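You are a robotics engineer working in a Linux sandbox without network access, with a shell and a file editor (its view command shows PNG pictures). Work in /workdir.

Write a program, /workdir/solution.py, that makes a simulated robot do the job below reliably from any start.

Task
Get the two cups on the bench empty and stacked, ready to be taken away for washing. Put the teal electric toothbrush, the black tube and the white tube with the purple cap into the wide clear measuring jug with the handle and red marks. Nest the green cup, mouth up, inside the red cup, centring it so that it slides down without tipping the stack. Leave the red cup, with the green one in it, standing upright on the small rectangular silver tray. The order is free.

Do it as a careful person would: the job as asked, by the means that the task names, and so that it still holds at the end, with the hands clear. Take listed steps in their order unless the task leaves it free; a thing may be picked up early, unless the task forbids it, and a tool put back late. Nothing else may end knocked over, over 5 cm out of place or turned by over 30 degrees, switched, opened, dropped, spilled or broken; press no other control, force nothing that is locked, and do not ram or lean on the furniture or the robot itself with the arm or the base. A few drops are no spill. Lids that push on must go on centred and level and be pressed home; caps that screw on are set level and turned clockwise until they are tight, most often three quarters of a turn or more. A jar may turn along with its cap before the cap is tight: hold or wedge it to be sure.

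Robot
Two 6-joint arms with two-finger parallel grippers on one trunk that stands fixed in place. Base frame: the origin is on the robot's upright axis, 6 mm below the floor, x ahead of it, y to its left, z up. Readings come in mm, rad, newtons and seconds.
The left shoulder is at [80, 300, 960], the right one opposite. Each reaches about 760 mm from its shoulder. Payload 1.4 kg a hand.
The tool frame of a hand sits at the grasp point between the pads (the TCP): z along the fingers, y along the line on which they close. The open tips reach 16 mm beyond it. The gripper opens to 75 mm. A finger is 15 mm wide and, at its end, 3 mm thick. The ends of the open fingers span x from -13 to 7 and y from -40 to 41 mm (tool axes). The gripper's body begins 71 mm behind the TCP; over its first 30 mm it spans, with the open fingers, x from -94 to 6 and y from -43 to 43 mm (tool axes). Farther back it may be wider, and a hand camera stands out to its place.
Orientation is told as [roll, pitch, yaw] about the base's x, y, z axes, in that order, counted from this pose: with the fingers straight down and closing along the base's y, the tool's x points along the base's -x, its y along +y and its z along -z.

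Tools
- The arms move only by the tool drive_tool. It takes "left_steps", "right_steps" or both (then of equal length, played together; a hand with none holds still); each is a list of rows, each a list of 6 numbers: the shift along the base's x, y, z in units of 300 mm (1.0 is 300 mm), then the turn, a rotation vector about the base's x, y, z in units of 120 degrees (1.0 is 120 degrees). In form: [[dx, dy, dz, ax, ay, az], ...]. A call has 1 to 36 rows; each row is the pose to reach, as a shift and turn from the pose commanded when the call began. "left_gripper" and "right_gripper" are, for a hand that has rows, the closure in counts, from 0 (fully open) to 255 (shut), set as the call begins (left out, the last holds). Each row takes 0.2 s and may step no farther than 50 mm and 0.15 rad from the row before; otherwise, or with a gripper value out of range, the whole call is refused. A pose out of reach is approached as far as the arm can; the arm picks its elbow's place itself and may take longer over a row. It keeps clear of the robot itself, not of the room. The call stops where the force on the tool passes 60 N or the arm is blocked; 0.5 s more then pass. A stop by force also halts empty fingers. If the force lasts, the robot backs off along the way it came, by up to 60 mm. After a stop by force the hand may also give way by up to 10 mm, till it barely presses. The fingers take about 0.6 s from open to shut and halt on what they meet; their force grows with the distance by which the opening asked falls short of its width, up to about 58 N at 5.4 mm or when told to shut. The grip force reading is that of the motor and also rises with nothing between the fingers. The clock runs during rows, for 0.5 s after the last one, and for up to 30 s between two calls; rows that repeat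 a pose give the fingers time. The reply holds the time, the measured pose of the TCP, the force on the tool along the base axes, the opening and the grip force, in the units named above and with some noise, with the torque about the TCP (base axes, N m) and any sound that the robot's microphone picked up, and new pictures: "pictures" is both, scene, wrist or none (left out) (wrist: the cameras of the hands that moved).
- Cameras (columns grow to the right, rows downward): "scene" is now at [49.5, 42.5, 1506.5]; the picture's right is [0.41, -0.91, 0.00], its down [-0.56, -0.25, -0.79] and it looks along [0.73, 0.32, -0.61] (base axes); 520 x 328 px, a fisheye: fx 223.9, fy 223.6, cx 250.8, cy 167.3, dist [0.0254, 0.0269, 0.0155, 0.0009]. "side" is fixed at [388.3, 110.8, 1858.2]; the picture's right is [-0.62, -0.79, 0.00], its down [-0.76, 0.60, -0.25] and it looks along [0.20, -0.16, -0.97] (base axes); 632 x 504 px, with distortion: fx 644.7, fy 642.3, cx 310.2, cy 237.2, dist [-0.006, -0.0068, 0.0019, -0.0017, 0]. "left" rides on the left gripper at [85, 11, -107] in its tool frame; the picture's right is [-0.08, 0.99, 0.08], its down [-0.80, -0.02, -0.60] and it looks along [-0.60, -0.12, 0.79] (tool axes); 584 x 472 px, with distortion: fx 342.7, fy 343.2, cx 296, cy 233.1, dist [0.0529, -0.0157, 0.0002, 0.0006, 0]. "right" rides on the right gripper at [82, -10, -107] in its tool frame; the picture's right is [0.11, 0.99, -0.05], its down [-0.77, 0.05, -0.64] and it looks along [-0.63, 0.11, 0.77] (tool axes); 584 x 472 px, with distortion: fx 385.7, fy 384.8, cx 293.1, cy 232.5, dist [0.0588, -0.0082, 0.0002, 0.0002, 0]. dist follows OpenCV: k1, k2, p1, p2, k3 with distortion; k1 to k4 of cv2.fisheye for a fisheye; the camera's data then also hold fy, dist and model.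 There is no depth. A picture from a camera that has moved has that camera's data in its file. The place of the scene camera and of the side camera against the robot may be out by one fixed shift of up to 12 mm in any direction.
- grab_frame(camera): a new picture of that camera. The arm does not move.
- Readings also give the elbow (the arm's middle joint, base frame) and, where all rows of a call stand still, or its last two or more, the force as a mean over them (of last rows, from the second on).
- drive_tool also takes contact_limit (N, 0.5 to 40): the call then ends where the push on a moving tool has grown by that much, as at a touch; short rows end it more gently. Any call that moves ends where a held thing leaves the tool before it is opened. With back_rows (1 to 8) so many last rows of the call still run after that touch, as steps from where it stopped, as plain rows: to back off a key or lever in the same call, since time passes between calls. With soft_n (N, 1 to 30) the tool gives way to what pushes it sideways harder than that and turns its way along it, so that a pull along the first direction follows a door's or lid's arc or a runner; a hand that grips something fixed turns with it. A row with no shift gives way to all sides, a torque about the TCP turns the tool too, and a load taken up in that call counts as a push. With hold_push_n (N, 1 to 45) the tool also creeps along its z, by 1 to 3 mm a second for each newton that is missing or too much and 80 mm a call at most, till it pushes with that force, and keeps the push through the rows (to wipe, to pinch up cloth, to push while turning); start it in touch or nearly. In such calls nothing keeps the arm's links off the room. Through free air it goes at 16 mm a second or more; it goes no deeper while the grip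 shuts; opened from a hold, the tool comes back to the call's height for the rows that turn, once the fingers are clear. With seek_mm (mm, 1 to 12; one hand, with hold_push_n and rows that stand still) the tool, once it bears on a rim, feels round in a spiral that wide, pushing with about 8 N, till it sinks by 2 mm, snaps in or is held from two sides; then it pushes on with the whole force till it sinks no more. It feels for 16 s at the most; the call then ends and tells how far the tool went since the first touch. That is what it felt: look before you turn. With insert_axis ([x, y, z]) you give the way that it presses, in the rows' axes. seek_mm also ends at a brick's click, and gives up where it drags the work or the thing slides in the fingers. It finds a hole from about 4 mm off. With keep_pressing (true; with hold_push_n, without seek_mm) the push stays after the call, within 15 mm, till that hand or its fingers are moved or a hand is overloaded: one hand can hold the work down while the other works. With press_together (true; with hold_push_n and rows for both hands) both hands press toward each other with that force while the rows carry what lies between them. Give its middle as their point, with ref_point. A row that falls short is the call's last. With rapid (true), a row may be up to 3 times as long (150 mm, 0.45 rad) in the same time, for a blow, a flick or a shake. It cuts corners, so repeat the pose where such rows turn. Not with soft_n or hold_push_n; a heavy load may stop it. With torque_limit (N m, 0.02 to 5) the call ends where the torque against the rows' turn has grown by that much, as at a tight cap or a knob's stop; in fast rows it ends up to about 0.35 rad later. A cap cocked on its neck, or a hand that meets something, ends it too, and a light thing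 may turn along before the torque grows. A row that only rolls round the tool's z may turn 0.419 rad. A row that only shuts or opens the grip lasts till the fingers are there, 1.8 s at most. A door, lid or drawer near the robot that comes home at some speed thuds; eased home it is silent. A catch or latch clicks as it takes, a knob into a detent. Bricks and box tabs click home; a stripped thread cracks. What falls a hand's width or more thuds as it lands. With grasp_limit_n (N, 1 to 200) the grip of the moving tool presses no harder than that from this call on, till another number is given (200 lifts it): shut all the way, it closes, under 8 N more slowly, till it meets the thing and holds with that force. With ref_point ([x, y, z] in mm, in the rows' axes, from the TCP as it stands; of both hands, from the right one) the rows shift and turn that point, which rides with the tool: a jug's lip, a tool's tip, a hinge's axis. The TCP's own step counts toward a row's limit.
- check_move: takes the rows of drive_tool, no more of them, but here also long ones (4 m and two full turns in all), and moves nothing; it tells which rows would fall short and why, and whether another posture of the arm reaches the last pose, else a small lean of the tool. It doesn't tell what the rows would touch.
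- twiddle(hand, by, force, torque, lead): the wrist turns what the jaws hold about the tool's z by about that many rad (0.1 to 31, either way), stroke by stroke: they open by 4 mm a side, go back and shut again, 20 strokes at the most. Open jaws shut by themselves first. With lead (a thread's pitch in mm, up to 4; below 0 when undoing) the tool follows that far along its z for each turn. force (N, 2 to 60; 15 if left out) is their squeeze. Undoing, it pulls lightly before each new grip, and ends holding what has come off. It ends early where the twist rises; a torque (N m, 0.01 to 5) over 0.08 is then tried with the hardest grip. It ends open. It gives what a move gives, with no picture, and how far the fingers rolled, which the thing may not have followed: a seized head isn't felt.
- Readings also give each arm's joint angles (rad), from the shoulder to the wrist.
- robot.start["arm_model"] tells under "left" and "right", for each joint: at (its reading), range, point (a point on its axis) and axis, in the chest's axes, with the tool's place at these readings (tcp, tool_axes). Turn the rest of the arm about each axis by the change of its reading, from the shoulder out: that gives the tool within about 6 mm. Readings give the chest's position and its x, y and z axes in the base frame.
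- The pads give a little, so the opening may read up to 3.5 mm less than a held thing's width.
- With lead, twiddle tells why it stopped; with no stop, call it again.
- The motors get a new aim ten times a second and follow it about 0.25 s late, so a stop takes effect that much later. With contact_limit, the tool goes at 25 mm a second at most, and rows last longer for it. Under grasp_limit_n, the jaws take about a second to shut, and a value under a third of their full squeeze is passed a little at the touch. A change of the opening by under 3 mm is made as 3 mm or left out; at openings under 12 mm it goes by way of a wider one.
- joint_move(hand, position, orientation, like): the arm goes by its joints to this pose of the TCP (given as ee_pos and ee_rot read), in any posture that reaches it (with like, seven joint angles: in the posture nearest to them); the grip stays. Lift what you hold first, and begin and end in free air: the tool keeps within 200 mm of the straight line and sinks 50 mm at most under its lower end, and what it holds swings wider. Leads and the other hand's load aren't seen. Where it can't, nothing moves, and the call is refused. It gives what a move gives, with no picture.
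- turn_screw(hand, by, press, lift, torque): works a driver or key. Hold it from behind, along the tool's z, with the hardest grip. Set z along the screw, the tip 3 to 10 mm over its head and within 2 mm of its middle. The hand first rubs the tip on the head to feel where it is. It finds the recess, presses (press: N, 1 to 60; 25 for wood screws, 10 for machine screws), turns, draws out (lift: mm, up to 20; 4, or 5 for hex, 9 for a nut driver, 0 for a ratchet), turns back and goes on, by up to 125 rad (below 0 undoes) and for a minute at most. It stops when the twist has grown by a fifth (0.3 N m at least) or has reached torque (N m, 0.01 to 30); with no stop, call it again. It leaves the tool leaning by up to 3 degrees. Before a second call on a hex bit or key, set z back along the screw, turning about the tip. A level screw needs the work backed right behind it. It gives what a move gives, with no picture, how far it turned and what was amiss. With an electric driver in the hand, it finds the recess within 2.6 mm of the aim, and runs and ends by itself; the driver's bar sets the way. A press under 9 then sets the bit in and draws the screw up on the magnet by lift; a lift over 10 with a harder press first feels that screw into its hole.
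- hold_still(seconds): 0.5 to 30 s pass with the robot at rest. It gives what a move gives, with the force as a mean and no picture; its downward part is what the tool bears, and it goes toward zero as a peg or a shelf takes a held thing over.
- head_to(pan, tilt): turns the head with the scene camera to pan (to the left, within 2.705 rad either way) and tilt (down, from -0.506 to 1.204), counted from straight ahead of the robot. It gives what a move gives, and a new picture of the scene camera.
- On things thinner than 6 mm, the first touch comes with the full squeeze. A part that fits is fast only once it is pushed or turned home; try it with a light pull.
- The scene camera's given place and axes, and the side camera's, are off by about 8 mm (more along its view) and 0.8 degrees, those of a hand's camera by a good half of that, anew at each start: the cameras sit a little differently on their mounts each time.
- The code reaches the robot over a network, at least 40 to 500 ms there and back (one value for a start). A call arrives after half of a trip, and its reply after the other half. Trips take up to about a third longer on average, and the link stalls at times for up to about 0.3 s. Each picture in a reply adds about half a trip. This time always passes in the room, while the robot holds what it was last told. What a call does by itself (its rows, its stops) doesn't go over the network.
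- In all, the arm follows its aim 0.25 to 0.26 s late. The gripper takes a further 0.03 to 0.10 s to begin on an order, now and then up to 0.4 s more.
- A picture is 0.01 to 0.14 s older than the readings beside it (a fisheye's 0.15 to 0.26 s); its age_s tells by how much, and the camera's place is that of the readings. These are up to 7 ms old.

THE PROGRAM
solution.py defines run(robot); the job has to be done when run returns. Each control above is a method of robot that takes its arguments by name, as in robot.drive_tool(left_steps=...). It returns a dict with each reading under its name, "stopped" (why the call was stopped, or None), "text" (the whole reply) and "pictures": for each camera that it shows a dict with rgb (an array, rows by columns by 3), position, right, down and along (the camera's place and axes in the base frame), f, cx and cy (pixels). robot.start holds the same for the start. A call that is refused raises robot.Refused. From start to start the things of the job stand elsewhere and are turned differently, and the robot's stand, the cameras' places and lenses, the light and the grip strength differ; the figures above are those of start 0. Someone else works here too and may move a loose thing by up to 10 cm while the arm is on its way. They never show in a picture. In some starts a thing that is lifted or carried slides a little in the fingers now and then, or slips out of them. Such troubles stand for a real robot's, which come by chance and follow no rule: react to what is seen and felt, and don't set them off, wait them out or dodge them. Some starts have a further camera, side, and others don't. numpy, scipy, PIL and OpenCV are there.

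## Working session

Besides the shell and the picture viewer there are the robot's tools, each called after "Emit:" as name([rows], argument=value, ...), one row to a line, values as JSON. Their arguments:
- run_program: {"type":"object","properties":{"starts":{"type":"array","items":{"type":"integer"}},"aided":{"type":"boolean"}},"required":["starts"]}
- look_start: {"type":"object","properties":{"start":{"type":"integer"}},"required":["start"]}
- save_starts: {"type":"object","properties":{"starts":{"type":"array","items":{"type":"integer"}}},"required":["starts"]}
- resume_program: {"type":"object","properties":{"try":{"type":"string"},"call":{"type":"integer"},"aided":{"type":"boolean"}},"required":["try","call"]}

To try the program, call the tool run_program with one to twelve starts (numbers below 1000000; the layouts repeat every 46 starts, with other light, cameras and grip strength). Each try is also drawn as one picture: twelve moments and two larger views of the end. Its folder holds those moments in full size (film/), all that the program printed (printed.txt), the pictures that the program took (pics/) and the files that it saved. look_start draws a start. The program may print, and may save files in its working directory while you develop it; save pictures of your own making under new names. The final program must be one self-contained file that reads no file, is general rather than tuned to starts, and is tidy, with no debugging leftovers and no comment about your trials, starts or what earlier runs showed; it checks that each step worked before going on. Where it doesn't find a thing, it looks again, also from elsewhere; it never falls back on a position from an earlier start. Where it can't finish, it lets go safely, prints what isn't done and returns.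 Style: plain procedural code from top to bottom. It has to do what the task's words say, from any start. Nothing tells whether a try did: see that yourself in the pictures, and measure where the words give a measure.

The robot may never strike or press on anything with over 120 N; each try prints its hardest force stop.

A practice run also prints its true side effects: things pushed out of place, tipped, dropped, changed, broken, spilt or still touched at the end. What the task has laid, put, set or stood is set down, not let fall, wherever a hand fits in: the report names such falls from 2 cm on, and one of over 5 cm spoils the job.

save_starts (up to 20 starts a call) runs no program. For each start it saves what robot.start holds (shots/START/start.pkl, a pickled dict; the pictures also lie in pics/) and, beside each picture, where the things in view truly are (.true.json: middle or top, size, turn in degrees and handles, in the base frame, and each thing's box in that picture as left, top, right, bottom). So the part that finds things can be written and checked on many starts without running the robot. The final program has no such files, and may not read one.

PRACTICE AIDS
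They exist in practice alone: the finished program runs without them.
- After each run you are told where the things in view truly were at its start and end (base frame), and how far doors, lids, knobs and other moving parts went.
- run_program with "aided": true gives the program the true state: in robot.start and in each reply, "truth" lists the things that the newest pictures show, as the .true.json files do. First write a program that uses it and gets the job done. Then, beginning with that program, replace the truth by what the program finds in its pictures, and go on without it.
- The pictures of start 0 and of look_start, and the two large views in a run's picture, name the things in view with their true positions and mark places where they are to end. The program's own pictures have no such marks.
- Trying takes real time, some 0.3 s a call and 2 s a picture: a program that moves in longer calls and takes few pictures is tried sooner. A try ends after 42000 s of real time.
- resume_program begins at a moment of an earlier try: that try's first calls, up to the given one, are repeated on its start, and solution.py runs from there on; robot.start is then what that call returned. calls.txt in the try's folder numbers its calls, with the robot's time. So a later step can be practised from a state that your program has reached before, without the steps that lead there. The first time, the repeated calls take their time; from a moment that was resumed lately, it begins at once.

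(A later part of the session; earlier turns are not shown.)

```bash
cd /workdir && cat parts/5_*.py
```

```text
# ---------------------------------------------------------------- planning

def skin(corners, spacing):
    """Points all over a piece that has eight corners."""
    grid = corners.reshape(2, 2, 2, 3)
    for axis in range(3):
        low, high = np.moveaxis(grid, axis, 0)
        grid = np.linspace(low, high, 1 + max(round(norm(high - low).max() / spacing), 1), axis=axis)
    outside = np.ones(grid.shape[:3], bool)
    outside[1:-1, 1:-1, 1:-1] = False
    return grid[outside]


def hand_balls(gap):
    """The hand as small balls: their centres in the tool frame, and their radii."""
    skins = [skin(piece, spacing) for piece, spacing in zip(hand_pieces(gap), [4, 4, 9, 9] + [16] * 6)]
    return np.concatenate(skins), np.repeat([0, 0, 2, 2] + [8] * 6, [len(points) for points in skins])


def arm_balls(hand, joints):
    """Centres of the large balls that cover an arm from the hand up."""
    points, tool = links_at(hand, joints), tool_at(hand, joints)
    on_hand = np.array([[-10, 0, -20], [-60, 0, -70], [60, 0, -110], [0, 0, -80], [-48, 0, -130]])
    links = [np.linspace(points[..., k + 1, :], points[..., k, :], count, False, axis=-2)
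             for k, count in ((2, 2), (1, 5), (0, 4))]
    return np.concatenate([apply(tool, on_hand)] + links, -2)


def clearance(points, radii, names):
    """The least gap between a set of balls and the bench or the named things; it may be one of many sets."""
    gaps = np.minimum(points[..., 2] - room["bench"], radii + FAR)
    for name in names:
        offsets = points - on_axis(poses[name], height(name) / 2)
        near = np.einsum("...i,...i", offsets, offsets) < (90 + FAR + radii) ** 2
        gaps[near] = np.minimum(gaps[near], gap_to(name, poses[name], points[near]))
    return (gaps - radii).min(-1)


def others(name):
    return [other for other in poses if other != name]


def arm_clearance(hand, joints, other_joints):
    """For each posture of an arm, its least gap with its load to the things and to the other arm's postures."""
    arm = arms[hand]
    points, radii = hand_balls(arm["gap"])
    if arm["held"]:
        load = np.concatenate([ring(arm["held"], z, 16) for z in np.linspace(0, height(arm["held"]), 12)])
        points, radii = np.r_[points, apply(np.linalg.inv(arm["hold"]), load)], np.r_[radii, np.zeros(len(load))]
    balls = arm_balls(hand, joints)
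    other_balls = arm_balls(OTHER[hand], other_joints).reshape(-1, 3)
    return np.min([clearance(apply(tool_at(hand, joints), points), radii, others(arm["held"])),
                   clearance(balls[:, 5:], ARM_RADIUS, others(arm["held"])),
                   KDTree(other_balls).query(balls)[0].min(1) - 2 * ARM_RADIUS - 15,
                   norm(balls[..., :2]).min(1) - ARM_RADIUS - TRUNK_RADIUS], 0)


def joint_line(start, end, step):
    return np.linspace(start, end, 2 + int(norm((end - start) * JOINT_LEVER) / step))


def waypoints(hand, goal):
    """The present posture, the goal and detours between them; and the cost of going from each to each.

    With a load, a way costs more the farther the load could fall.
    """
    arm = arms[hand]
    line = forward(hand, np.linspace(arm["joints"], goal, 9))
    lines = [shift(up * UP) @ line[::2] for up in (0, 40, 90, 150, 220)]
    if arm["held"]:
        levels = lowest(arm["held"], line @ np.linalg.inv(arm["hold"]))[:, None]
        lines += [shift((level - levels) * UP) @ line for level in levels[[0, -1]]]
    line = np.concatenate(lines)
    inward = unit(([60, 300 * HANDS[hand], 0] - line[:, :3, 3]) * [1, 1, 0])
    detours = inverse(hand, np.array([shift(back * inward) @ line for back in (0, 50, 110, 190)]))
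    nodes = np.r_[[arm["joints"], goal], detours[joint_room(detours) > 0.04]]
    lengths = norm((nodes[:, None] - nodes) * JOINT_LEVER)
    if arm["held"]:
        loads = tool_at(hand, nodes) @ np.linalg.inv(arm["hold"])
        falls = lowest(arm["held"], loads) - room["bench"] * (loads[:, 0, 3] > room["front"])
        risks = ramp(falls, 35, 90) + 3 * ramp(falls, 90, 600)
        lengths *= 1 + 3 * (risks[:, None] + risks)
    return nodes, 60 + lengths


def route(hand, goal):
    """Postures through which the arm gets to the goal with room to spare, or None."""
    nodes, costs = waypoints(hand, goal)
    least = min(arm_clearance(hand, nodes[:1], arms[OTHER[hand]]["joints"])[0] - 2, 0)
    checked = set()
    while len(checked) < 2000:
        totals, following = dijkstra(costs, indices=1, return_predecessors=True)
        if totals[0] > 1e5:
            break
        path = [0]
        while path[-1] != 1:
            path.append(following[path[-1]])
        legs = set(zip(path, path[1:])) - checked
        if not legs:
            return nodes[path[1:]]
        for i, j in legs:
            gaps = arm_clearance(hand, joint_line(nodes[i], nodes[j], 15)[1:], arms[OTHER[hand]]["joints"])
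            blocked = gaps.min() < (least if i == 0 else 0)
            costs[i, j] = costs[j, i] = costs[i, j] + 400 * (ramp(gaps, 35, 0) ** 3).sum() + 1e5 * blocked
            checked |= {(i, j), (j, i)}
    return None


def viewpoints(hand, name, pose, other_joints, eyes):
    """Postures, one after another, from which an arm sees a thing at this pose well, and not as these eyes do."""
    points = on_axis(pose, np.array([0.15, 0.5, 1]) * height(name))
    point = points[1]
    heading, pitch, roll, reach = np.array(list(itertools.product(
        range(-120, 121, 10), range(35, 80, 10), range(0, 360, 30), (290, 340, 400, 470, 550, 640, 740)))).T
    cameras = shift(point) @ pointing(heading, pitch, roll) @ shift(-reach[:, None] * UP) @ turn("x", -PAST_FINGERS)
    joints = joints_for(hand, cameras @ np.linalg.inv(arms[hand]["mount"]))
    balls = arm_balls(hand, joints)[:, :7]
    usable = (joint_room(joints) > 0.08) & (balls[..., 2].min(1) > room["bench"] + 170)
    usable &= (np.abs(balls[..., 1]).max(1) < 520) & (balls[..., 0].min(1) > 180) & (reach > 2 * height(name) - 50)
    joints, places = joints[usable], cameras[usable, :3, 3]
    sight = np.linspace(points[:, None], places, 20, axis=2)
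    past_arm = KDTree(arm_balls(OTHER[hand], other_joints[-1])[1:]).query(sight)[0].min(2) - ARM_RADIUS
    past_things = clearance(sight[:, :, 1:], 0, set(poses) - {name, container_at(name, pose), *CLEAR})
    costs = 100 * ramp(arm_clearance(hand, joints, other_joints), 45, 0)
    costs += 1.5 * (ramp(past_things, 20, 0) + ramp(past_arm, 20, -10)).mean(0)

    def knowledge(eye):
        ray = unit(eye - point)
        return (np.eye(3) - ray[..., None] * ray[..., None, :]) / (300 ** 2 + norm(eye - point)[..., None, None] ** 2)

    known = sum((knowledge(eye) for eye in eyes), np.eye(3) / 2000 ** 2)
    for _ in range(min(len(joints), 6)):
        doubt = np.trace(np.linalg.inv(known + knowledge(places)), axis1=1, axis2=2)
        best = np.argmin(costs + np.log(doubt) + 0.05 * norm(joints - arms[hand]["joints"]))
        yield joints[best]
        known += knowledge(places[best])
        costs += ramp(norm(unit(places - point) - unit(places[best] - point)), 0.6, 0.1)


def holds(name):
    """Ways to hold a thing: the tool's pose in its frame, the width between the fingers, and a cost."""
    found = []
    for pitch in range(30, 76 if name in CUPS else 101, 5):
        sine, cosine = np.sin(np.radians(pitch)), np.cos(np.radians(pitch))
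        if name in CUPS:
            # The inner finger spans a chord of the rim; the outer one meets the wall at the chord's middle.
            radius = half_axes(name, height(name))[0]
            taper = (radius - SECTIONS[name][1][1]) / height(name)
            depth = min(PINCH_DEPTH[name], 40 * cosine / sine)
            chord = 10 * cosine + depth * sine / cosine
            width = WALL + chord ** 2 / (8 * radius)
            ahead, z = chord / 2 - 16 * sine - 6 * cosine, height(name) - depth + 4 * sine + 16 * cosine
            found += [(shift([ahead, side * (radius - width / 2), z]) @ turn("x", -side * taper) @ pointing(0, pitch),
                       width, (max(pitch - 50, 0) / 12) ** 2) for side in (1, -1)]
        else:
            for z, cost in GRIP_HEIGHTS[name].items():
                length, width = half_axes(name, z)
                if name == BRUSH and (BRUSH_HEAD - z) * (sine - cosine) < 22:
                    cost += 5  # the fingers would touch its head
                at_tips = half_axes(name, z - 16 * max(cosine, 0) - 4 * sine)[1]
                found.append((shift(z * UP) @ pointing(0, pitch), 2 * at_tips, cost))
                if length > width:
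                    found.append((shift(z * UP) @ pointing(90, pitch), 2 * length, cost))
    return found


def spins(name):
    """Turns about its axis that leave a thing (nearly) alike, each with a cost."""
    if name in TUBES:
        angles = np.array([0, -8, 8, -16, 16, -26, 26])
        return turn("z", np.radians(np.r_[angles, angles + 180])), np.tile(angles / 10, 2) ** 2
    return turn("z", np.radians(np.arange(0, 360, 8))), np.zeros(45)


def opening(width, spare):
    return min(width + spare, FULL_GAP)


def container_at(name, pose):
    """The cup, jug or tray in which the lower end of a thing with this pose is, or None."""
    low = on_axis(pose, [0 if pose[2, 2] > 0 else height(name)])
    for other in CONTAINERS[CONTAINERS.index(name) + 1 if name in CONTAINERS else 0:]:
        if other in poses:
            x, y, z = apply(np.linalg.inv(poses[other]), low)[0]
            length, width = half_axes(other, height(other))
            within = max(abs(x) / length, abs(y) / width) if other == TRAY else np.hypot(x, y) / width
            if within < 1 and -15 < z < height(other):
                return other
    return None


def lifted(hand, name, pose):
    """A thing's pose, or each of several like ones, raised clear of what it stands in or on."""
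    first = pose.reshape(-1, 4, 4)[0]
    container = container_at(name, first)
    rim = poses[container][2, 3] + height(container) if container else room["bench"] + 10
    place = shift(pose[..., :3, 3])
    raised = shift(pose[..., :3, 3] * [1, 1, 0] + (rim + 20 + first[2, 3] - lowest(name, first)) * UP)
    if name == WHITE and container == JUG:
        # The hand must be steep to reach into the jug, but flatter to reach above it: so the tube goes in aslant.
        outward = turn("z", np.arctan2(first[1, 3] - 300 * HANDS[hand], first[0, 3]))
        raised = raised @ outward @ turn("y", -0.3) @ outward.T
    return raised @ np.linalg.inv(place) @ pose


def tightness(gaps):
    return np.where(gaps > 0.5, 12 / np.maximum(gaps, 0.5), np.inf)


def own_tightness(name, hold, width):
    """How narrowly the open hand passes the thing itself on its way to this hold, or to each of several."""
    points, radii = hand_balls(opening(width, GRASP_SPARE))
    ways = np.array([hold @ shift(-back * UP) for back in (0, 20, 60)])
    return tightness((gap_to(name, np.eye(4), apply(ways, points)) - radii).min((0, -1)))


def access_costs(name, hand, hold, gap, places, thinning):
    """How awkward it is to hold a thing at each of these poses, with the ways back and up; infinite if it can't be."""
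    tools = places @ hold
    ways = np.array([tools, tools @ STANDOFF, lifted(hand, name, places) @ hold])
    spare = joint_room(joints_for(hand, ways)).min(0)
    usable = spare > 0.015
    costs = np.where(usable, 0.15 / np.maximum(spare, 0.015) + 10 * ramp(spare, 0.08, 0), np.inf)
    points, radii = (values[::thinning] for values in hand_balls(gap))
    ways = np.array([tools, (2 * tools + ways[1]) / 3, ways[1], (2 * tools + ways[2]) / 3])
    costs[usable] += tightness(clearance(apply(ways[:, usable], points), radii, others(name)).min(0))
    return costs


def best_access(name, hand, hold, gap, places, costs):
    """The least cost of holding a thing at any of these poses, with that pose's own cost, and its number."""
    bounds = costs + access_costs(name, hand, hold, gap, places, 11)
    best = (np.inf, 0)
    for some in np.array_split(np.argsort(bounds), 1 + len(bounds) // 12):
        if bounds[some[0]] < best[0] - 0.3:
            best = min(best, *zip(costs[some] + access_costs(name, hand, hold, gap, places[some], 1), some))
    return best


def spots_in_jug(name):
    """Spots on the jug's floor for a thing, each with the least gap there once all that is to come is in too."""
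    to_come = [name] + [other for other in CONTENTS if other != name and not is_done(other)]
    angles = np.radians(np.arange(0, 360, 12))
    spots = np.concatenate([shift(poses[JUG][:3, 3]) @ turn("z", angles) @ shift([0, reach, FLOOR[JUG]])
                            for reach in (16, 20, 24)])
    feet = spots[:, :3, 3]
    free = clearance(feet[:, None] + np.arange(30, 220, 8)[:, None] * UP, 0, set(poses) - set(to_come))
    choices = list(zip(np.ix_(*[range(len(feet))] * len(to_come)), [SECTIONS[other][1][1] for other in to_come]))
    gaps = [free[spot] - radius for spot, radius in choices]
    gaps += [norm(feet[a] - feet[b]) - r - s for (a, r), (b, s) in itertools.combinations(choices, 2)]
    return spots, np.min(np.broadcast_arrays(*gaps), 0).reshape(len(feet), -1).max(1)


def goals(name):
    """Poses at which a thing may be let go so that it ends where it belongs, each with a cost."""
    if name == RED:
        along = np.arange(-24, 25, 8)
        spots, costs = poses[TRAY] @ shift(box(along, [0], [FLOOR[TRAY]])), (along / 22) ** 2
    elif name == GREEN:
        spots, costs = poses[RED] @ shift([FLOOR[RED] * UP]), np.zeros(1)
    else:
        spots, gaps = spots_in_jug(name)
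        roomy = gaps > gaps.max() - 4
        spots, costs = spots[roomy], gaps.max() - gaps[roomy]
    falls = np.array(FALLS.get(name, [0]))[:, None, None]
    turns, turn_costs = spins(name)
    targets = shift(falls[..., None] * UP) @ spots[:, None] @ turns
    return targets.reshape(-1, 4, 4), ((falls / 9) ** 3 + costs[:, None] + 0.2 * turn_costs).ravel()


def is_done(name):
    seat = SEATS[name]
    if name not in poses or container_at(name, poses[name]) != seat:
        return False
    return name in CONTENTS or tilt(poses[name]) < 6 and poses[name][2, 3] < poses[seat][2, 3] + 25


def best_pick(name, hand, hold, width):
    """The cost of taking a thing with this hold, and the spin about its axis at which that goes best."""
    turns, costs = spins(name)
    costs = costs * max(width / 15, 1) + own_tightness(name, turns @ hold if name in TUBES else hold, width)
    cost, best = best_access(name, hand, hold, opening(width, GRASP_SPARE), poses[name] @ turns, costs)
    return cost, turns[best]


def best_place(name, hand, hold, width, targets, costs):
    """The cost of setting down a thing so held, and the target at which that goes best."""
    cost, best = best_access(name, hand, hold, opening(width, RELEASE_SPARE), targets, costs)
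    return cost, targets[best]


def free_spots(name):
    """Spots on the bench, amid the things but well away from each, that are near to both arms."""
    spots = box(np.arange(*SEARCH_AREA[:2], 25), np.arange(*SEARCH_AREA[2:], 25), [room["bench"]])
    rims = spots[:, None] + ring(name, 0, 8)
    usable = (Delaunay(room["feet"]).find_simplex(rims[..., :2]) >= 0).all(1)
    for other in others(name):
        column = spots[:, None] + np.arange(5, 200, 15)[:, None] * UP
        usable &= gap_to(other, poses[other], column).min(1) > half_axes(name, 0)[0] + 25
    spots = spots[usable]
    return spots[np.argsort(np.hypot(spots[:, 0] - 60, np.abs(spots[:, 1]) + 300))[:24]]


def stops_at(name, spots):
    """Poses in which a thing may be stood at these spots, each with a cost."""
    turns, costs = spins(name)
    return (spots[:, None] @ turns).reshape(-1, 4, 4), np.tile(costs, len(spots))


def plan_move(name):
    """The best way to bring a thing to its place, or else to a stop from which it can be brought there."""
    targets = goals(name)
    options = [(hand, hold, width) for hand in HANDS for hold, width, _ in holds(name)]
    hold_costs = np.array([cost for _ in HANDS for _, _, cost in holds(name)])
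    picks = np.array([best_pick(name, *option)[0] for option in options])
    places = np.array([best_place(name, *option, *targets)[0] for option in options])
    totals, stop = hold_costs + picks + places, None
    spots = free_spots(name)
    if len(spots) and totals.min() > picks.min() + places.min() + STOP_COST:
        turns, turn_costs = spins(name)
        stops = (shift(spots[:, None]) @ standing(name, 0)[::2]).reshape(-1, 4, 4)
        spun = stops[:, None] @ turns[turn_costs == 0]
        there = np.array([access_costs(name, hand, hold, opening(width, GRASP_SPARE), spun, 11).min(1)
                          for hand, hold, width in options]) + hold_costs[:, None]
        onward = places + [own_tightness(name, hold, width) for _, hold, width in options]
        detours = picks[:, None] + there + STOP_COST + (there + onward[:, None]).min(0)
        if detours.min() < totals.min():
            totals, stop = detours.min(1), stops_at(name, stops[[detours.min(0).argmin()]])
    hand, hold, width = options[totals.argmin()]
    return {"cost": totals.min(), "hand": hand, "hold": best_pick(name, hand, hold, width)[1] @ hold, "width": width,
            "stop": stop}
```

```bash
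cd /workdir && cat parts/6_*.py parts/7_*.py
```

```text
# ---------------------------------------------------------------- moving

def read(reply):
    for hand, arm in arms.items():
        told = shift(reply[f"{hand}_ee_pos"])
        told[:3, :3] = Rotation.from_euler("xyz", reply[f"{hand}_ee_rot"]).as_matrix() * [-1, 1, -1]
        arm["joints"], arm["gap"] = inverse(hand, told), reply[f"{hand}_finger_gap"]
        if arm["held"]:
            poses[arm["held"]] = tool_now(hand) @ np.linalg.inv(arm["hold"])


def unload(hand):
    """Note that a hand's thing has left it, and now rests on what was below it."""
    name = arms[hand]["held"]
    arms[hand].update(held=None, lead=LEAD)
    poses[name][2, 3] = room["bench"]
    seat = container_at(name, poses[name])
    if seat:
        poses[name][2, 3] = poses[seat][2, 3] + FLOOR[seat]


def drive(robot, hand, path, **options):
    """Send an arm through these joint readings, one to a row, and check that it got through with its load."""
    arm = arms[hand]
    for first in range(0, len(path), 36):
        rows, began = [], arm["aim"]
        for joints in path[first:first + 36]:
            for state in ("way", "push"):
                arm[state] = np.clip(arm[state] + (joints - arm["goal"]) / 0.003, -1, 1)
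            lead = ((1 - arm["push"]) * arm["lead"][0] + (1 + arm["push"]) * arm["lead"][1]) / 2
            arm["goal"], arm["aim"] = joints, forward(hand, joints + lead)
            step = step_between(began, arm["aim"])
            rows.append(np.r_[step[3:] / 300, np.degrees(step[:3]) / 120].tolist())
        try:
            reply = robot.drive_tool(**{f"{hand}_steps": rows}, **options)
        except robot.Refused as refusal:
            arm.update(goal=arm["joints"], aim=began)
            raise Trouble(f"the {hand} arm: {refusal}") from refusal
        read(reply)
        stopped = reply["stopped"] or ("out of reach" if "out of reach" in reply["text"] else "")
        if stopped:
            arm.update(goal=arm["joints"], aim=forward(hand, arm["joints"]))
        for holder in HANDS:
            name = arms[holder]["held"]
            if name and (arms[holder]["gap"] < EMPTY_GAP or "left the tool" in stopped):
                unload(holder)
                unsure.add(name)
                raise Trouble(f"the {name} slipped out of the fingers")
        if stopped:
            raise Trouble(f"the {hand} arm: {stopped}")


def eased(start, end, speed):
    """Shares of the way between two postures, one to a row, with a soft start and end; speed is in mm a row."""
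    count = 3 + int(1.6 * norm((end - start) * JOINT_LEVER) / speed)
    return (1 - np.cos(np.linspace(0, np.pi, count)[1:, None])) / 2


def swing(robot, hand, postures):
    """Go by the joints through these postures, which lie in free air."""
    arm = arms[hand]
    corners = [arm["goal"], *postures]
    speed = 24 if arm["held"] else 27
    path = [start + (end - start) * eased(start, end, speed) for start, end in zip(corners, corners[1:])]
    drive(robot, hand, [*np.concatenate(path), corners[-1], corners[-1]])
    miss = step_between(forward(hand, arm["goal"]), forward(hand, arm["joints"]))
    if norm(miss[3:]) > 9 and not arm["held"]:  # a stop has left the robot's command elsewhere than reckoned
        arm["aim"] = nudged(arm["aim"], 0.8 * miss)
        drive(robot, hand, [arm["goal"]] * 3)


def travel(robot, hand, goal):
    """Go to a posture round whatever is in the way."""
    postures = route(hand, goal)
    if postures is None:
        raise Trouble(f"the {hand} arm finds no free way")
    swing(robot, hand, postures)


def settle(robot, hand, tolerance=1.2):
    """Correct the command until the soft joints have got to their goal. Tells whether they are free to get there."""
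    arm = arms[hand]
    point, lead = np.linalg.inv(arm["hold"]) if arm["held"] else np.eye(4), arm["lead"]
    for tries in range(7):
        off = distance(forward(hand, arm["goal"]) @ point, forward(hand, arm["joints"]) @ point)
        if off < tolerance + 0.2 * tries or off > 20 or tries == 6:
            break
        miss = np.clip(arm["goal"] - arm["joints"], -0.01, 0.01)
        arm["lead"] = arm["lead"] + 0.6 * miss * [ramp(-arm["push"], -2, 1), ramp(arm["push"], -2, 1)]
        arm["push"] = np.where(np.abs(miss) * JOINT_LEVER > 0.7, np.sign(miss), arm["push"] / 2)
        drive(robot, hand, [arm["goal"]] * 3)
    if off > 7:
        arm["lead"] = lead
    return off <= 7


def straight_path(hand, tool, speed=14):
    start = tool_at(hand, arms[hand]["goal"])
    shares = eased(arms[hand]["goal"], joints_for(hand, tool), speed)
    return joints_for(hand, np.array([nudged(start, step) for step in shares * step_between(start, tool)]))


def glide(robot, hand, tool, speed=14):
    """Take the tool to this pose along a straight line."""
    path = straight_path(hand, tool, speed)
    if joint_room(path).min() < -0.02:
        raise Trouble(f"the {hand} arm can't reach")
    drive(robot, hand, [*path, path[-1], path[-1]])


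def set_fingers(robot, hand, gap, force=200):
    if abs(gap - arms[hand]["gap"]) > 2:
        counts = round(255 * (1 - gap / FULL_GAP))
        drive(robot, hand, [arms[hand]["goal"]] * 7, grasp_limit_n=force, **{f"{hand}_gripper": counts})


def draw_back(robot, hand):
    """Loosen a hand's fingers, take it out of the tight place where it worked, and open it wide."""
    arm = arms[hand]
    set_fingers(robot, hand, opening(arm["gap"], RELEASE_SPARE))
    tool = tool_now(hand)
    paths = [straight_path(hand, shift(up * UP) @ tool @ shift(-back * UP))
             for back, up in ((60, 0), (55, 20), (40, 40), (20, 55), (0, 60), (30, 0))]
    paths = [path for path in paths if joint_room(path[2:]).min() > -0.02]
    if paths:
        gaps = [arm_clearance(hand, path, arms[OTHER[hand]]["joints"]) for path in paths]
        drive(robot, hand, paths[np.argmin([np.exp(-gap / 5).mean() for gap in gaps])])
    points, radii = hand_balls(FULL_GAP)
    if clearance(apply(tool_now(hand), points), radii, poses) < 6:
        travel(robot, hand, posture(hand, HOME))
    set_fingers(robot, hand, FULL_GAP)


# ---------------------------------------------------------------- keeping track of the things

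def snap(robot, hand):
    return make_view(hand, robot.grab_frame(camera=hand)["pictures"][hand])


def look(robot, hands=HANDS):
    return [situate(develop(snap(robot, hand))) for hand in hands]


def upright(name, pose):
    """The upright pose with the same middle."""
    foot = on_axis(pose, height(name) / 2) - height(name) / 2 * UP
    return shift(foot) @ turn("z", np.arctan2(pose[1, 0], pose[0, 0]))


def fit_resting(name, starts, views, slide):
    """Fit a thing that is not held. It is taken to stand upright unless leaning fits clearly better."""
    if name == GREEN and RED not in unsure and is_nested(views):
        return poses[RED] @ shift(FLOOR[RED] * UP), 1.0
    pose, score = best_fit(name, starts, views, resting_freedom(name, slide, 0 if name in CLEAR else slide))
    if score and name not in CLEAR and tilt(pose) < 15:
        plumb, plumb_score = best_fit(name, [upright(name, pose), upright(name, starts[0])], views,
                                      resting_freedom(name, slide))
        if plumb_score > 0.85 * score:
            pose, score = plumb, plumb_score
    return pose, score * (1.4 if score and container_at(name, pose) == JUG else 1)  # the jug's wall dims the colours


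def locate(name, views, area):
    """Seek a thing all over an area: standing or, unless it is plainly found so, leaning or lying."""
    z = room["bench"] + (5 if name in (BRUSH, BLACK) else 0)
    starts = search(name, views, standing(name, z), area) + ([poses[name]] if name in poses else [])
    pose, score = fit_resting(name, starts, views, 6)
    for attitudes in [leaning(z + 8)] * (name in CONTENTS) + [lying(name)] * (name not in CLEAR):
        if score < SURE[name] + 0.15:
            starts = [start @ turn("z", spin) for start in search(name, views, attitudes, area, 3)
                      for spin in ((0, 1, 2) if name in TUBES else (0,))]
            pose, score = max((pose, score), fit_resting(name, starts, views, 8), key=lambda result: result[1])
    if score > SURE[name]:
        if name in poses and distance(pose, poses[name]) > 10:
            unsure.update(other for other in loose() if other in poses and container_at(other, poses[other]) == name)
        poses[name] = pose
        unsure.discard(name)
        if name == JUG:
            poses[HANDLE] = find_handle(views)


def survey(robot):
    """Calibrate the arms from a round of pictures by each, and find the bench and the things in them."""
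    views = []
    for hand, arm in arms.items():
        own = []
        for named in SURVEY:
            swing(robot, hand, [posture(hand, named)])
            own.append(snap(robot, hand))
        swing(robot, hand, [posture(hand, HOME)])
        arm["gains"] = white_balance(own)
        views += [develop(view) for view in own]
        arm["camera_offset"] = find_camera_offset(own)
        arm["mount"] = camera_mount(own[0])
    if calibrate(views) < LEAST_MEETING:
        raise Trouble("the arms can't be calibrated")
    views = [situate(view) for view in views]
    starts = [start for z in BENCH_HEIGHTS for start in search(RED, views[::2], standing(RED, z), SEARCH_AREA, 1)]
    pose, score = best_fit(RED, starts, views, resting_freedom(RED, 10, rise=10))
    if score < SURE[RED]:
        raise Trouble(f"the {RED} can't be found")
    room["bench"] = pose[2, 3]
    for name in THINGS:
        locate(name, views, SEARCH_AREA)
    room["feet"] = np.concatenate([apply(poses[name], ring(name, 0, 8))[:, :2] for name in others(HANDLE)])
    room["front"] = room["feet"][:, 0].min()


def watch(robot, hand, name, pose, coming=(), eyes=()):
    """Bring one arm to view after view of a thing at this pose, out of the way of the other arm's coming postures."""
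    corners = [arms[OTHER[hand]]["joints"], *coming]
    other_joints = np.concatenate([np.linspace(a, b, 6) for a, b in zip(corners, corners[1:] + corners[-1:])])
    routes = (route(hand, joints) for joints in viewpoints(hand, name, pose, other_joints, eyes))
    for postures in itertools.islice((postures for postures in routes if postures is not None), 2):
        swing(robot, hand, postures)
        yield look(robot, [hand])[0]


def look_round(robot, name):
    """Views of the place where a thing was last seen, from several sides, by the hands that are free."""
    views = []
    for hand in HANDS:
        if not arms[hand]["held"] and name in poses:
            views += watch(robot, hand, name, poses[name], eyes=[view["pose"][:3, 3] for view in views])
    return views


def look_everywhere(robot):
    """Views of the whole bench by the hands that are free, from higher up each time."""
    views = []
    for hand, named in itertools.product(HANDS, SURVEY):
        joints = posture(hand, np.add(named, np.array([-8, 0, 12, 0, -2, 0]) * min(troubles.total() + 1, 5)))
        postures = None if arms[hand]["held"] or joint_room(joints) < 0.03 else route(hand, joints)
        if postures is not None:
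            swing(robot, hand, postures)
            views += look(robot, [hand])
    return views


def find_again(robot, name):
    """Look for a thing round where it was, and then everywhere."""
    views = []
    if name in poses:
        views = look(robot) + look_round(robot, name)
        check_things(views)
        area = np.repeat(poses[name][:2, 3], 2) + [-160, 160, -160, 160]
        for other in THINGS:
            if other in unsure:
                locate(other, views, area)
    if name in unsure:
        locate(name, views + look_everywhere(robot), SEARCH_AREA)
    if name in unsure:
        troubles[name] += 2
        raise Trouble(f"the {name} can't be found")


def shown_length(name, views):
    """How much of a thing's outline these views show."""
    found = [measure_outline(name, poses[name], view, cover(view, name), 0) for view in views]
    return sum(one[4] for one in found if one)


def loose():
    """The things that are neither held nor given up."""
    return [name for name in THINGS if troubles[name] < PATIENCE and all(arm["held"] != name for arm in arms.values())]


def check_things(views, wanted=()):
    """Mark the things that are not where they were. The wanted ones must show, and their poses are refitted."""
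    for name in loose():
        if name not in unsure and (name in wanted or shown_length(name, views) > 300):
            pose, score = fit_resting(name, [poses[name]], views, 2.5)
            moved = distance(pose, poses[name]) > (18 if name == JUG else 12)
            if moved or score < SURE[name] * (1 if name in wanted else 0.85):
                unsure.add(name)
            elif name in wanted:
                if name == JUG:
                    poses[HANDLE] = pose @ np.linalg.inv(poses[JUG]) @ poses[HANDLE]
                poses[name] = pose


def confirm(views, wanted=()):
    check_things(views, wanted)
    missing = [name for name in loose() if name in unsure]
    if missing:
        raise Trouble("not seen where expected: " + ", ".join(missing))


# ---------------------------------------------------------------- the job

def arrive(robot, hand, tools, name, pose):
    """Bring a hand to the first of these tool poses, and take pictures of a thing at this pose with both hands."""
    postures = joints_for(hand, np.array(tools))
    eye = (tools[0] @ arms[hand]["mount"])[:3, 3]
    watched = watch(robot, OTHER[hand], name, pose, [*postures, postures[0]], [eye])
    before = next(watched, None)
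    if before is None:
        raise Trouble(f"the {OTHER[hand]} arm finds no place to watch from")
    confirm([before])
    travel(robot, hand, postures[0])
    return look(robot) + list(watched)


def pick_up(robot, name, plan):
    """Take hold of a thing and lift it clear."""
    hand, hold, width = plan["hand"], plan["hold"], plan["width"]
    arm = arms[hand]
    planned = poses[name] @ hold
    set_fingers(robot, hand, opening(width, GRASP_SPARE))
    tools = [planned @ STANDOFF, planned, lifted(hand, name, poses[name]) @ hold]
    confirm(arrive(robot, hand, tools, name, poses[name]), [name])
    glide(robot, hand, poses[name] @ hold @ shift(-28 * UP))
    settle(robot, hand, 2)
    confirm(look(robot), [name])
    glide(robot, hand, poses[name] @ hold, 10)
    if not settle(robot, hand):
        unsure.add(name)
        raise Trouble(f"the {hand} hand can't get at the {name}")
    set_fingers(robot, hand, 0, GRIP_FORCE[name])
    if not max(width - 25, EMPTY_GAP) < arm["gap"] < width + 15:
        unsure.add(name)
        raise Trouble(f"the fingers missed the {name}")
    arm.update(held=name, hold=np.linalg.inv(poses[name]) @ tool_now(hand), stop=plan["stop"], lead=LEAD + LOAD_LEAD,
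               taken=tool_now(hand), raised=lifted(hand, name, poses[name]) @ hold)
    glide(robot, hand, arm["raised"])
    settle(robot, hand, 5)
    check_hold(hand, look(robot), 0.05)


def check_hold(hand, views, margin):
    """Refit how the held thing sits in the hand, if that betters the score by the margin. Tells whether it does."""
    arm = arms[hand]
    name, tool = arm["held"], tool_now(hand)
    old_score = fit(name, poses[name], views, np.zeros((1, 6)))[1]
    slips = [(0, 0)] if old_score > SURE[name] + 0.2 else itertools.product((0, -0.12, 0.12, -0.25, 0.25), (0, 10))
    starts = [shift(-sunk * UP) @ tool @ turn("y", angle) @ np.linalg.inv(arm["hold"]) for angle, sunk in slips]
    pose, score = best_fit(name, starts, views, held_freedom(poses[name], tool))
    if score < max(SURE[name], old_score + margin):
        return False
    poses[name], arm["hold"] = pose, np.linalg.inv(pose) @ tool
    return True


def let_go(robot, hand):
    unload(hand)
    draw_back(robot, hand)


def put_back(robot, hand):
    """Return the held thing to where it was taken from."""
    arm = arms[hand]
    travel(robot, hand, joints_for(hand, arm["raised"]))
    settle(robot, hand)
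    glide(robot, hand, arm["taken"], 8)
    unsure.add(arm["held"])
    let_go(robot, hand)


def choose_target(robot, hand):
    """Where to let go of the held thing: at its planned stop or its place, or else at any free spot."""
    arm = arms[hand]
    name = arm["held"]
    for targets in (arm["stop"], goals(name), stops_at(name, shift(free_spots(name)))):
        if targets and len(targets[0]):
            cost, target = best_place(name, hand, arm["hold"], arm["gap"], *targets)
            if np.isfinite(cost):
                return target
    put_back(robot, hand)
    raise Trouble(f"the {name} can't be set down as it is held")


def lower(robot, hand, target):
    """Line the held thing up over its target, and lower it there in stages, checking that it goes in."""
    arm = arms[hand]
    name = arm["held"]
    hover, seat = lifted(hand, name, target), container_at(name, target)
    travel(robot, hand, joints_for(hand, hover @ arm["hold"]))
    for pose, tolerance in ((shift(-8 * UP) @ hover, 1.2), (nudged(hover, step_between(hover, target) * 0.4), 2),
                            (shift(6 * UP) @ target, 2)):
        for _ in range(2):
            glide(robot, hand, pose @ arm["hold"])
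            free = settle(robot, hand, tolerance)
            views = look(robot)
            slid = check_hold(hand, views, 0.1)
            check_things(views)
            if not free or distance(poses[name], pose) > 15 or seat in unsure:
                glide(robot, hand, lifted(hand, name, poses[name]) @ arm["hold"] if container_at(name, poses[name])
                      else hover @ arm["hold"])
                raise Trouble(f"the {name} doesn't go in")
            if not slid:
                break
    glide(robot, hand, shift((0 if name in FALLS and seat else -2) * UP) @ target @ arm["hold"], 5)


def put_down(robot, hand):
    """Carry the held thing over its place, look at both anew, set it down and check that it stays."""
    arm = arms[hand]
    name = arm["held"]
    planned = choose_target(robot, hand)
    seat, hover = container_at(name, planned), lifted(hand, name, planned)
    views = arrive(robot, hand, [hover @ arm["hold"], planned @ arm["hold"]], name, shift(-50 * UP) @ hover)
    check_hold(hand, views, -0.02)
    confirm(views, [seat] + [other for other in CONTENTS if seat == JUG and is_done(other)])
    target = choose_target(robot, hand)
    if distance(planned, target) < 60:
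        lower(robot, hand, target)
        let_go(robot, hand)
        check_things(look(robot), [name, RED] if seat == RED else [name])


def attempt(name, step, *arguments):
    """Try a step, and count a failure against the named thing."""
    try:
        step(*arguments)
    except Trouble as trouble:
        troubles[name] += 1
        print("Trouble:", trouble)


def can_be_done(name):
    """Whether a thing and its seat are still in play; the cups have to be empty, and the red one in place first."""
    if name in CUPS and any(other in poses and container_at(other, poses[other]) == name for other in SEATS):
        return False
    return max(troubles[name], troubles[SEATS[name]]) < PATIENCE and (name != GREEN or is_done(RED))


def next_step(robot):
    """Do the next step of the job. Tells whether there was one."""
    for hand, arm in arms.items():
        if not arm["held"] and arm["gap"] < FULL_GAP - 3:
            attempt(hand, draw_back, robot, hand)
    for name in loose():
        if name in unsure:
            attempt(name, find_again, robot, name)
            return True
    for hand, arm in arms.items():
        if arm["held"]:
            attempt(arm["held"], put_down if can_be_done(arm["held"]) else put_back, robot, hand)
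            return troubles[arm["held"]] < 2 * PATIENCE
    for name in SEATS:
        if can_be_done(name) and not is_done(name):
            plan = plan_move(name)
            if np.isfinite(plan["cost"]):
                troubles[name] += 0.5  # so that nothing is carried to and fro for ever
                attempt(name, pick_up, robot, name, plan)
                return True
    return False


def inspect(robot):
    """Look at the jug and the cups from several sides, and mark what isn't where it should be."""
    for group in ((JUG, *CONTENTS), (RED, GREEN, TRAY)):
        check_things(look_round(robot, group[0]), group)


def begin(robot):
    """Lift both hands well above the bench, and survey it."""
    for named, hand in itertools.product((RAISED, HOME), HANDS):
        swing(robot, hand, [posture(hand, named)])
    survey(robot)


def go_home(robot):
    """Take both hands clear of the things. Each gets two turns, since one may be in the other's way."""
    for hand in (*HANDS, *HANDS):
        postures = route(hand, posture(hand, HOME))
        if postures is not None:
            swing(robot, hand, postures)


def run(robot):
    for record in (poses, troubles, room):
        record.clear()
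    unsure.update(THINGS)
    for hand in HANDS:
        arms[hand] = {"way": np.zeros(6), "push": np.zeros(6), "lead": LEAD, "held": None}
        set_errors(hand, np.zeros(len(ERROR_SPREAD)))
    read(robot.start)
    for hand, arm in arms.items():
        arm.update(goal=arm["joints"], aim=forward(hand, arm["joints"]))

    while "bench" not in room and troubles["bench"] < 3:
        attempt("bench", begin, robot)
    if "bench" in room:
        while next_step(robot):
            while next_step(robot):
                pass
            attempt("bench", inspect, robot)
        attempt("bench", go_home, robot)

    undone = [f"the {name} in the {seat}" for name, seat in SEATS.items() if name in unsure or not is_done(name)]
    print("Not done: " + ", ".join(undone) if undone else "Done.")
```

```bash
cd /workdir && cat dev/wrap.py dev/off.py dev/tr.py dev/zoom.py dev/show.py dev/sub.py; ls cache
```

```text
# ================================================================ development wrapper
import pickle, time, traceback
np.set_printoptions(precision=1, suppress=True, linewidth=200)
_TN={'electric toothbrush':BRUSH,'face wash tube':BLACK,'hair gel tube':WHITE,'rinse mug':GREEN,'red cup':RED,'measuring jug':JUG,'jewellery tray':TRAY}
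_T={};_LOG=[]
def _keep(name,kw,r):
    _LOG.append((name,kw,{**r,'pictures':{c:{**p,'rgb':cv2.imencode('.png',np.asarray(p['rgb']))[1]} for c,p in (r.get('pictures') or {}).items()}}))
    for t in r.get('truth') or []:
        if t['name'] in _TN: _T[_TN[t['name']]]=t
_DROP={};_ONLY=None
#CONFIG
_drop={}
def _inject(rb,kw):
    h='left' if 'left_steps' in kw else 'right';n=arms[h]['held']
    if n not in _drop or h+'_gripper' in kw: return None
    rows=np.array(kw[h+'_steps']);d=np.cumsum(norm(np.diff(np.r_[[[0]*6],rows][:,:3],axis=0)))*300
    if d[-1]<_drop[n]: _drop[n]-=d[-1];return None
    k=int(np.argmax(d>=_drop.pop(n)));r=rb.drive_tool(**{h+'_steps':rows[:k+1].tolist()})
    f=lambda r:[(t['centre'],t['tilt'],round(t['foot_top_z'][0]-room['bench'])) for t in r.get('truth') or [] if _TN.get(t['name'])==n]
    a=f(r);r=rb.drive_tool(**{h+'_steps':[[0]*6]*10,h+'_gripper':round(255*(1-min(arms[h]['gap']+14,75)/75))})
    print('DROP',n,a,'->',f(r),f'@{len(_LOG)}')
    R=Rotation.from_rotvec(np.radians(rows[:,3:]*120));rest=np.c_[rows[:,:3]-rows[k,:3],np.degrees((R*R[k].inv()).as_rotvec())/120][k:]
    return {**rb.drive_tool(**{h+'_steps':rest.tolist()}),h+'_finger_gap':0}
class _Robot:
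    def __init__(s,r): s.r=r;s.start=r.start;s.Refused=r.Refused;_keep('start',{},r.start)
    def __getattr__(s,n):
        def call(**kw):
            r=(_inject(s.r,kw) if n=='drive_tool' and '_REPLAY' not in globals() else None) or getattr(s.r,n)(**kw);_keep(n,kw,r)
            if r.get('stopped') or 'reach' in r['text']: print(len(_LOG)-1,'STOP',r.get('stopped'),[l for l in r['text'].split('\n') if 'reach' in l or 'force' in l])
            return r
        return call
def _err(n,p):
    c=(p@[0,0,height(n)/2,1])[:3];s=f'{n[:5]} {c} tilt {tilt(p):.1f}'
    if n in _T:
        t=_T[n];d=c-t['centre']
        if n==JUG: d[:2]+=14*np.array([np.cos(np.radians(t['yaw'])),np.sin(np.radians(t['yaw']))])
        s+=f" err {d-room.get('_g',0)} ttilt {t['tilt']}"
        if n in TUBES: s+=f" dyaw {(np.degrees(np.arctan2(p[1,0],p[0,0]))-t['yaw']+90)%180-90:.0f}"
    return s
def _desc(T):
    z=T[:3,2];return f"{T[:3,3]} h{np.degrees(np.arctan2(z[1],z[0])):.0f} p{np.degrees(np.arccos(-z[2])):.0f}"
_depth=[0]
def _trace(fn,after):
    f=globals()[fn]
    def g(*a,**k):
        _depth[0]+=fn in('best_fit','fit_resting')
        try: r=f(*a,**k)
        finally: _depth[0]-=fn in('best_fit','fit_resting')
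        s=after(r,*a)
        if s: print(f'{len(_LOG)-1} [{time.process_time():.0f}] {fn}',s)
        return r
    globals()[fn]=g
def _gauge(r,*a):
    if RED in _T and RED in poses and GREEN in poses: room['_g']=np.mean([on_axis(poses[n],height(n)/2)-_T[n]['centre'] for n in CUPS],0)
    return f"bench {room['bench']:.1f} gauge {room.get('_g')}"
_trace('calibrate',lambda r,v:str(r))
_trace('survey',_gauge)
for _f in('best_fit','fit_resting'): _trace(_f,lambda r,n,s,v,*a:not _depth[0] and r[0] is not None and f'{_err(n,r[0])} score {r[1]:.2f} moved {distance(r[0],s[0]):.1f} views {len(v)}')
_trace('plan_move',lambda r,n:f"======== {n} {r['hand']} cost {r['cost']:.1f} width {r['width']:.0f} {_desc(poses[n]@r['hold'])} stop {r['stop'] and r['stop'][0][0][:2,3]}")
_trace('set_fingers',lambda r,rb,h,g,*a:g<74 and f"{h} {g:.0f} -> {arms[h]['gap']} F {_LOG[-1][2][h+'_grip_force']}")
def _miss(r,rb,h,*a):
    e=step_between(forward(h,arms[h]['goal']),forward(h,arms[h]['joints']))
    return norm(e[3:])>(6 if r is None else 2) and f"{h} miss {e[3:]} {np.degrees(e[:3])} lead {np.degrees(arms[h]['lead']-LEAD).mean(0)} F {_LOG[-1][2].get(h+'_ft_force')}"
for _f in('settle','glide','travel'): _trace(_f,_miss)
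_trace('check_hold',lambda r,h,v,m:f"{r} gap {arms[h]['gap']} hold {_desc(arms[h]['hold'])}")
_trace('is_nested',lambda r,v:r and 'yes')
def print(*a,_p=print): _p(*a,*([f'@{len(_LOG)-1}'] if a[0]=='Trouble:' else []))
_run=run
def run(robot):
    _T.clear();_LOG.clear();room.clear()
    rng=np.random.default_rng(int(abs(sum(robot.start['left_ee_pos']))*10+abs(sum(robot.start['right_ee_pos']))*1e5))
    _drop.update({n:rng.uniform(*a) for n,a in _DROP.items()})
    if _ONLY:
        global can_be_done
        can_be_done=lambda n,_c=can_be_done:n in _ONLY and _c(n)
    import io,contextlib
    with contextlib.redirect_stdout(io.StringIO()) as out:
        try: _run(_Robot(robot))
        except Exception: print('CRASH',traceback.format_exc()[-700:].replace('\n',' | '))
    if '_REPLAY' not in globals():
        pickle.dump(_LOG,open('log.pkl','wb'));open('trace.txt','w').write(out.getvalue())
        print('\n'.join(l[:700] for l in out.getvalue().split('\n') if l and not l[0].isdigit()))
    else: print(out.getvalue())
import sys,glob,time,pickle,os
sys.path.insert(0,'/workdir/dev')
from mont import mont
exec(compile(''.join(open(f).read() for f in sorted(glob.glob('/workdir/parts/*.py'))),'sol','exec'))
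np.set_printoptions(precision=1,suppress=True,linewidth=180)
TN={BRUSH:'electric toothbrush',BLACK:'face wash tube',WHITE:'hair gel tube',GREEN:'rinse mug',RED:'red cup',JUG:'measuring jug',TRAY:'jewellery tray'}
RUNS=['runs/006_start0']+[f'runs/005_start{s}' for s in(1,2,3,4,5,7,13,17,24,29,34)]
def true_poses(T):
    P={}
    for n,k in TN.items():
        t=T[k];P[n]=shift([*t['centre'][:2],t['foot_top_z'][0]])@turn('z',np.radians(t['yaw']))
    P[JUG]=P[JUG]@shift([-14,0,0]);P[HANDLE]=P[JUG]@shift([HANDLE_REACH,0,0]);return P
def rd(r):
    for h in HANDS:
        p=shift(r[h+'_ee_pos']);p[:3,:3]=Rotation.from_euler('xyz',r[h+'_ee_rot']).as_matrix()@np.diag([-1,1,-1])
        q=r[h+'_joint angles'];s=HANDS[h];u=np.array([-s*q[0],q[1],q[3],q[4],-s*(q[5]-np.pi/2),-s*q[6]]) if os.environ.get('JQ') else inverse(h,p)
        a=arms.setdefault(h,dict(joints=u,way=np.zeros(6),errors=np.zeros(15),camera_offset=np.zeros(3)))
        a.update(way=np.where(abs(u-a['joints'])>.006,np.sign(u-a['joints']),a['way']),joints=u,gap=r[h+'_finger_gap'])
def survey_views(path,dev=True):
    L=pickle.load(open(path+'/log.pkl','rb'));arms.clear();poses.clear();V=[]
    for t,r in L:
        if 'left_ee_pos' in r: rd(r)
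        if t[0]=='survey': V+=[make_view(h,c) for h,c in r['pictures'].items()]
    f=path+'/cal2.pkl'
    if not os.path.exists(f): calibrate(V);pickle.dump({h:arms[h]['errors'] for h in HANDS},open(f,'wb'))
    for h,e in pickle.load(open(f,'rb')).items(): arms[h]['errors']=e;arms[h]['gains']=white_balance([v for v in V if v['hand']==h])
    for v in V: v['pose']=camera_pose(v)
    return [develop(v) for v in V] if dev else V,true_poses({t['name']:t for _,r in L for t in r.get('truth',[])})
def draw(v,P,s=2,crop=None,size=150):
    im=cv2.resize(v['rgb'][...,::-1],None,fx=s,fy=s,interpolation=cv2.INTER_CUBIC)
    for n,p in P.items():
        px,d=project(v,outline(n,p,v['pose'][:3,3])[0]);ok=in_sight(cover(v,n),px,d)
        for q,o in zip(px,ok):
            if abs(q).max()<2000: cv2.circle(im,np.int32(((q+.5)*s-.5)*16),12,(255,255,0) if o else (255,0,255),-1,cv2.LINE_AA,4)
    if crop is not None:
        c=project(v,crop)[0]*s;up=project(v,crop+[0,0,5])[0]*s-c;k=size/200*v['lens'][0,0]*s/project(v,crop)[1]*200/300
        M=cv2.getRotationMatrix2D(tuple(c),np.degrees(np.arctan2(up[0],-up[1])),1/k);M[:,2]+=150-c;M*=1.5
        return cv2.warpAffine(im,M,(450,450),flags=cv2.INTER_CUBIC)
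    return im[::-1,::-1].copy()
def dense_views(st):
    path=f'runs/004_start{st}';L=pickle.load(open(path+'/log.pkl','rb'));arms.clear();poses.clear();V=[]
    for t,r in L[2:]:
        if 'left_ee_pos' in r: rd(r)
        V+=[make_view(h,c) for h,c in r.get('pictures',{}).items() if h in HANDS]
    f=path+'/cal2.pkl'
    if not os.path.exists(f): calibrate(V[::3]);pickle.dump({h:arms[h]['errors'] for h in HANDS},open(f,'wb'))
    for h,e in pickle.load(open(f,'rb')).items(): arms[h]['errors']=e;arms[h]['gains']=white_balance([v for v in V if v['hand']==h])
    for v in V: v['pose']=camera_pose(v)
    return [develop(v) for v in V],true_poses({t['name']:t for _,r in L for t in r.get('truth',[])})
def load_fits(run):
    path=glob.glob(f'/workdir/runs/{run}')[0]
    if not os.path.exists(path+'/fits.pkl'): os.system(f'python3 /workdir/dev/replay.py {run}')
    F=pickle.load(open(path+'/fits.pkl','rb'))
    L=pickle.load(open(path+'/log.pkl','rb'))
    for f in F: f['path']=path;f['log']=L
    return F
def enter(f):
    arms.update(f['arms']);poses.clear();poses.update(f['poses']);room.update(f['room'])
    return [situate(develop({**v,'rgb':cv2.imdecode(f['log'][v['call']][2]['pictures'][v['hand']]['rgb'],-1)})) for v in f['views']]
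def middle(n): return on_axis(poses[n],height(n)/2)
def turned_up(v,im):
    u=v['pose'][2,:2];return np.ascontiguousarray(np.rot90(im,int(round(np.arctan2(-u[0],u[1])/np.pi*2))))
"""tr.py RUN lo hi [all]: compact trace"""
import sys,re
lo,hi=int(sys.argv[2]),int(sys.argv[3]);c=0;cur=''
for l in open(f'/workdir/runs/{sys.argv[1]}/trace.txt'):
    m=re.match(r'(\d+) \[',l)
    if m: c=int(m[1])
    if '========' in l: cur=l.split('======== ')[1][:5]
    if not lo<=c<=hi: continue
    if 'fit_resting' in l and len(sys.argv)<5 and cur not in l and float(re.search(r'score (\S+)',l)[1])>.3: continue
    l=re.sub(r' +',' ',l).replace('[ ','[').replace(' ]',']').replace('fit_resting','R').replace('best_fit','H').replace('check_hold','  ').replace(' views ',' v').replace('score ','s').replace('moved ','m')
    print(re.sub(r'(\d\d)\.\d?(?=[] ])',r'\1',re.sub(r' \[\d+\]','',l,count=1)).rstrip()[:200])
"""zoom.py NAME RUN:call ...: close-ups of a thing's fit (cyan) and truth (yellow)"""
exec(open('/workdir/dev/off.py').read())
name=[n for n in THINGS if n.startswith(sys.argv[1])][0];ims=[]
for a in sys.argv[2:]:
    run,c=a.split(':');f=[f for f in load_fits(run) if f['call']==int(c) and f['name']==name][-1];V=enter(f);poses[name]=f['pose']
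    if len(V)>6: V=sorted(V,key=lambda v:-shown_length(name,[v])/distance(v['pose'],f['pose']))[:3]
    for v in V:
        im=draw(v,{name:f['pose']},2,middle(name),height(name)*1.35);cv2.putText(im,f"{a} {v['call']} {v['hand']}",(5,20),0,.6,(0,255,255),2);ims.append(cv2.resize(im,(380,380),interpolation=cv2.INTER_AREA))
cv2.imwrite('/tmp/a.png',mont(ims,4))
"""show.py RUN call [call...]: overlays of the fits made at these calls"""
exec(open('/workdir/dev/off.py').read())
F=load_fits(sys.argv[1]);ims=[]
for c in map(int,sys.argv[2:]):
    fs=[f for f in F if f['call']==c];V=enter(fs[-1]);P={f['name']:f['pose'] for f in fs};poses.update(P)
    for v in V[:6]:
        im=turned_up(v,draw(v,P,1.1));b=np.zeros((643,643,3),np.uint8);b[:im.shape[0],:im.shape[1]]=im;cv2.putText(b,f"{v['call']} {v['hand']}",(5,20),0,.7,(0,255,255),2);ims.append(b)
cv2.imwrite('/tmp/a.png',mont(ims,3))
def sub(f,a,b):
    f='/workdir/'+f;s=open(f).read();assert s.count(a)==1,(s.count(a),a);open(f,'w').write(s.replace(a,b))
import re
def repl(f,name,new):
    f='/workdir/'+f;s=open(f).read()
    m=re.search(r'^def '+name+r'\(.*?(?=^def |^# ---|^[A-Z]+ =|\Z)',s,re.S|re.M);new=new.strip('\n');open(f,'w').write(s[:m.start()]+(new+'\n\n\n' if new else '')+s[m.end():])
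005_start1.pkl
005_start13.pkl
005_start17.pkl
005_start2.pkl
005_start24.pkl
005_start29.pkl
005_start3.pkl
005_start34.pkl
005_start4.pkl
005_start5.pkl
005_start7.pkl
006_start0.pkl
013_start2.pkl
013_start3.pkl
014_start0.pkl
014_start1.pkl
lin_005_start1.pkl
lin_005_start13.pkl
lin_005_start17.pkl
lin_005_start2.pkl
lin_005_start24.pkl
lin_005_start29.pkl
lin_005_start3.pkl
lin_005_start34.pkl
lin_005_start4.pkl
lin_005_start5.pkl
lin_005_start7.pkl
lin_006_start0.pkl
lin_013_start2.pkl
lin_013_start3.pkl
lin_014_start0.pkl
lin_014_start1.pkl
```

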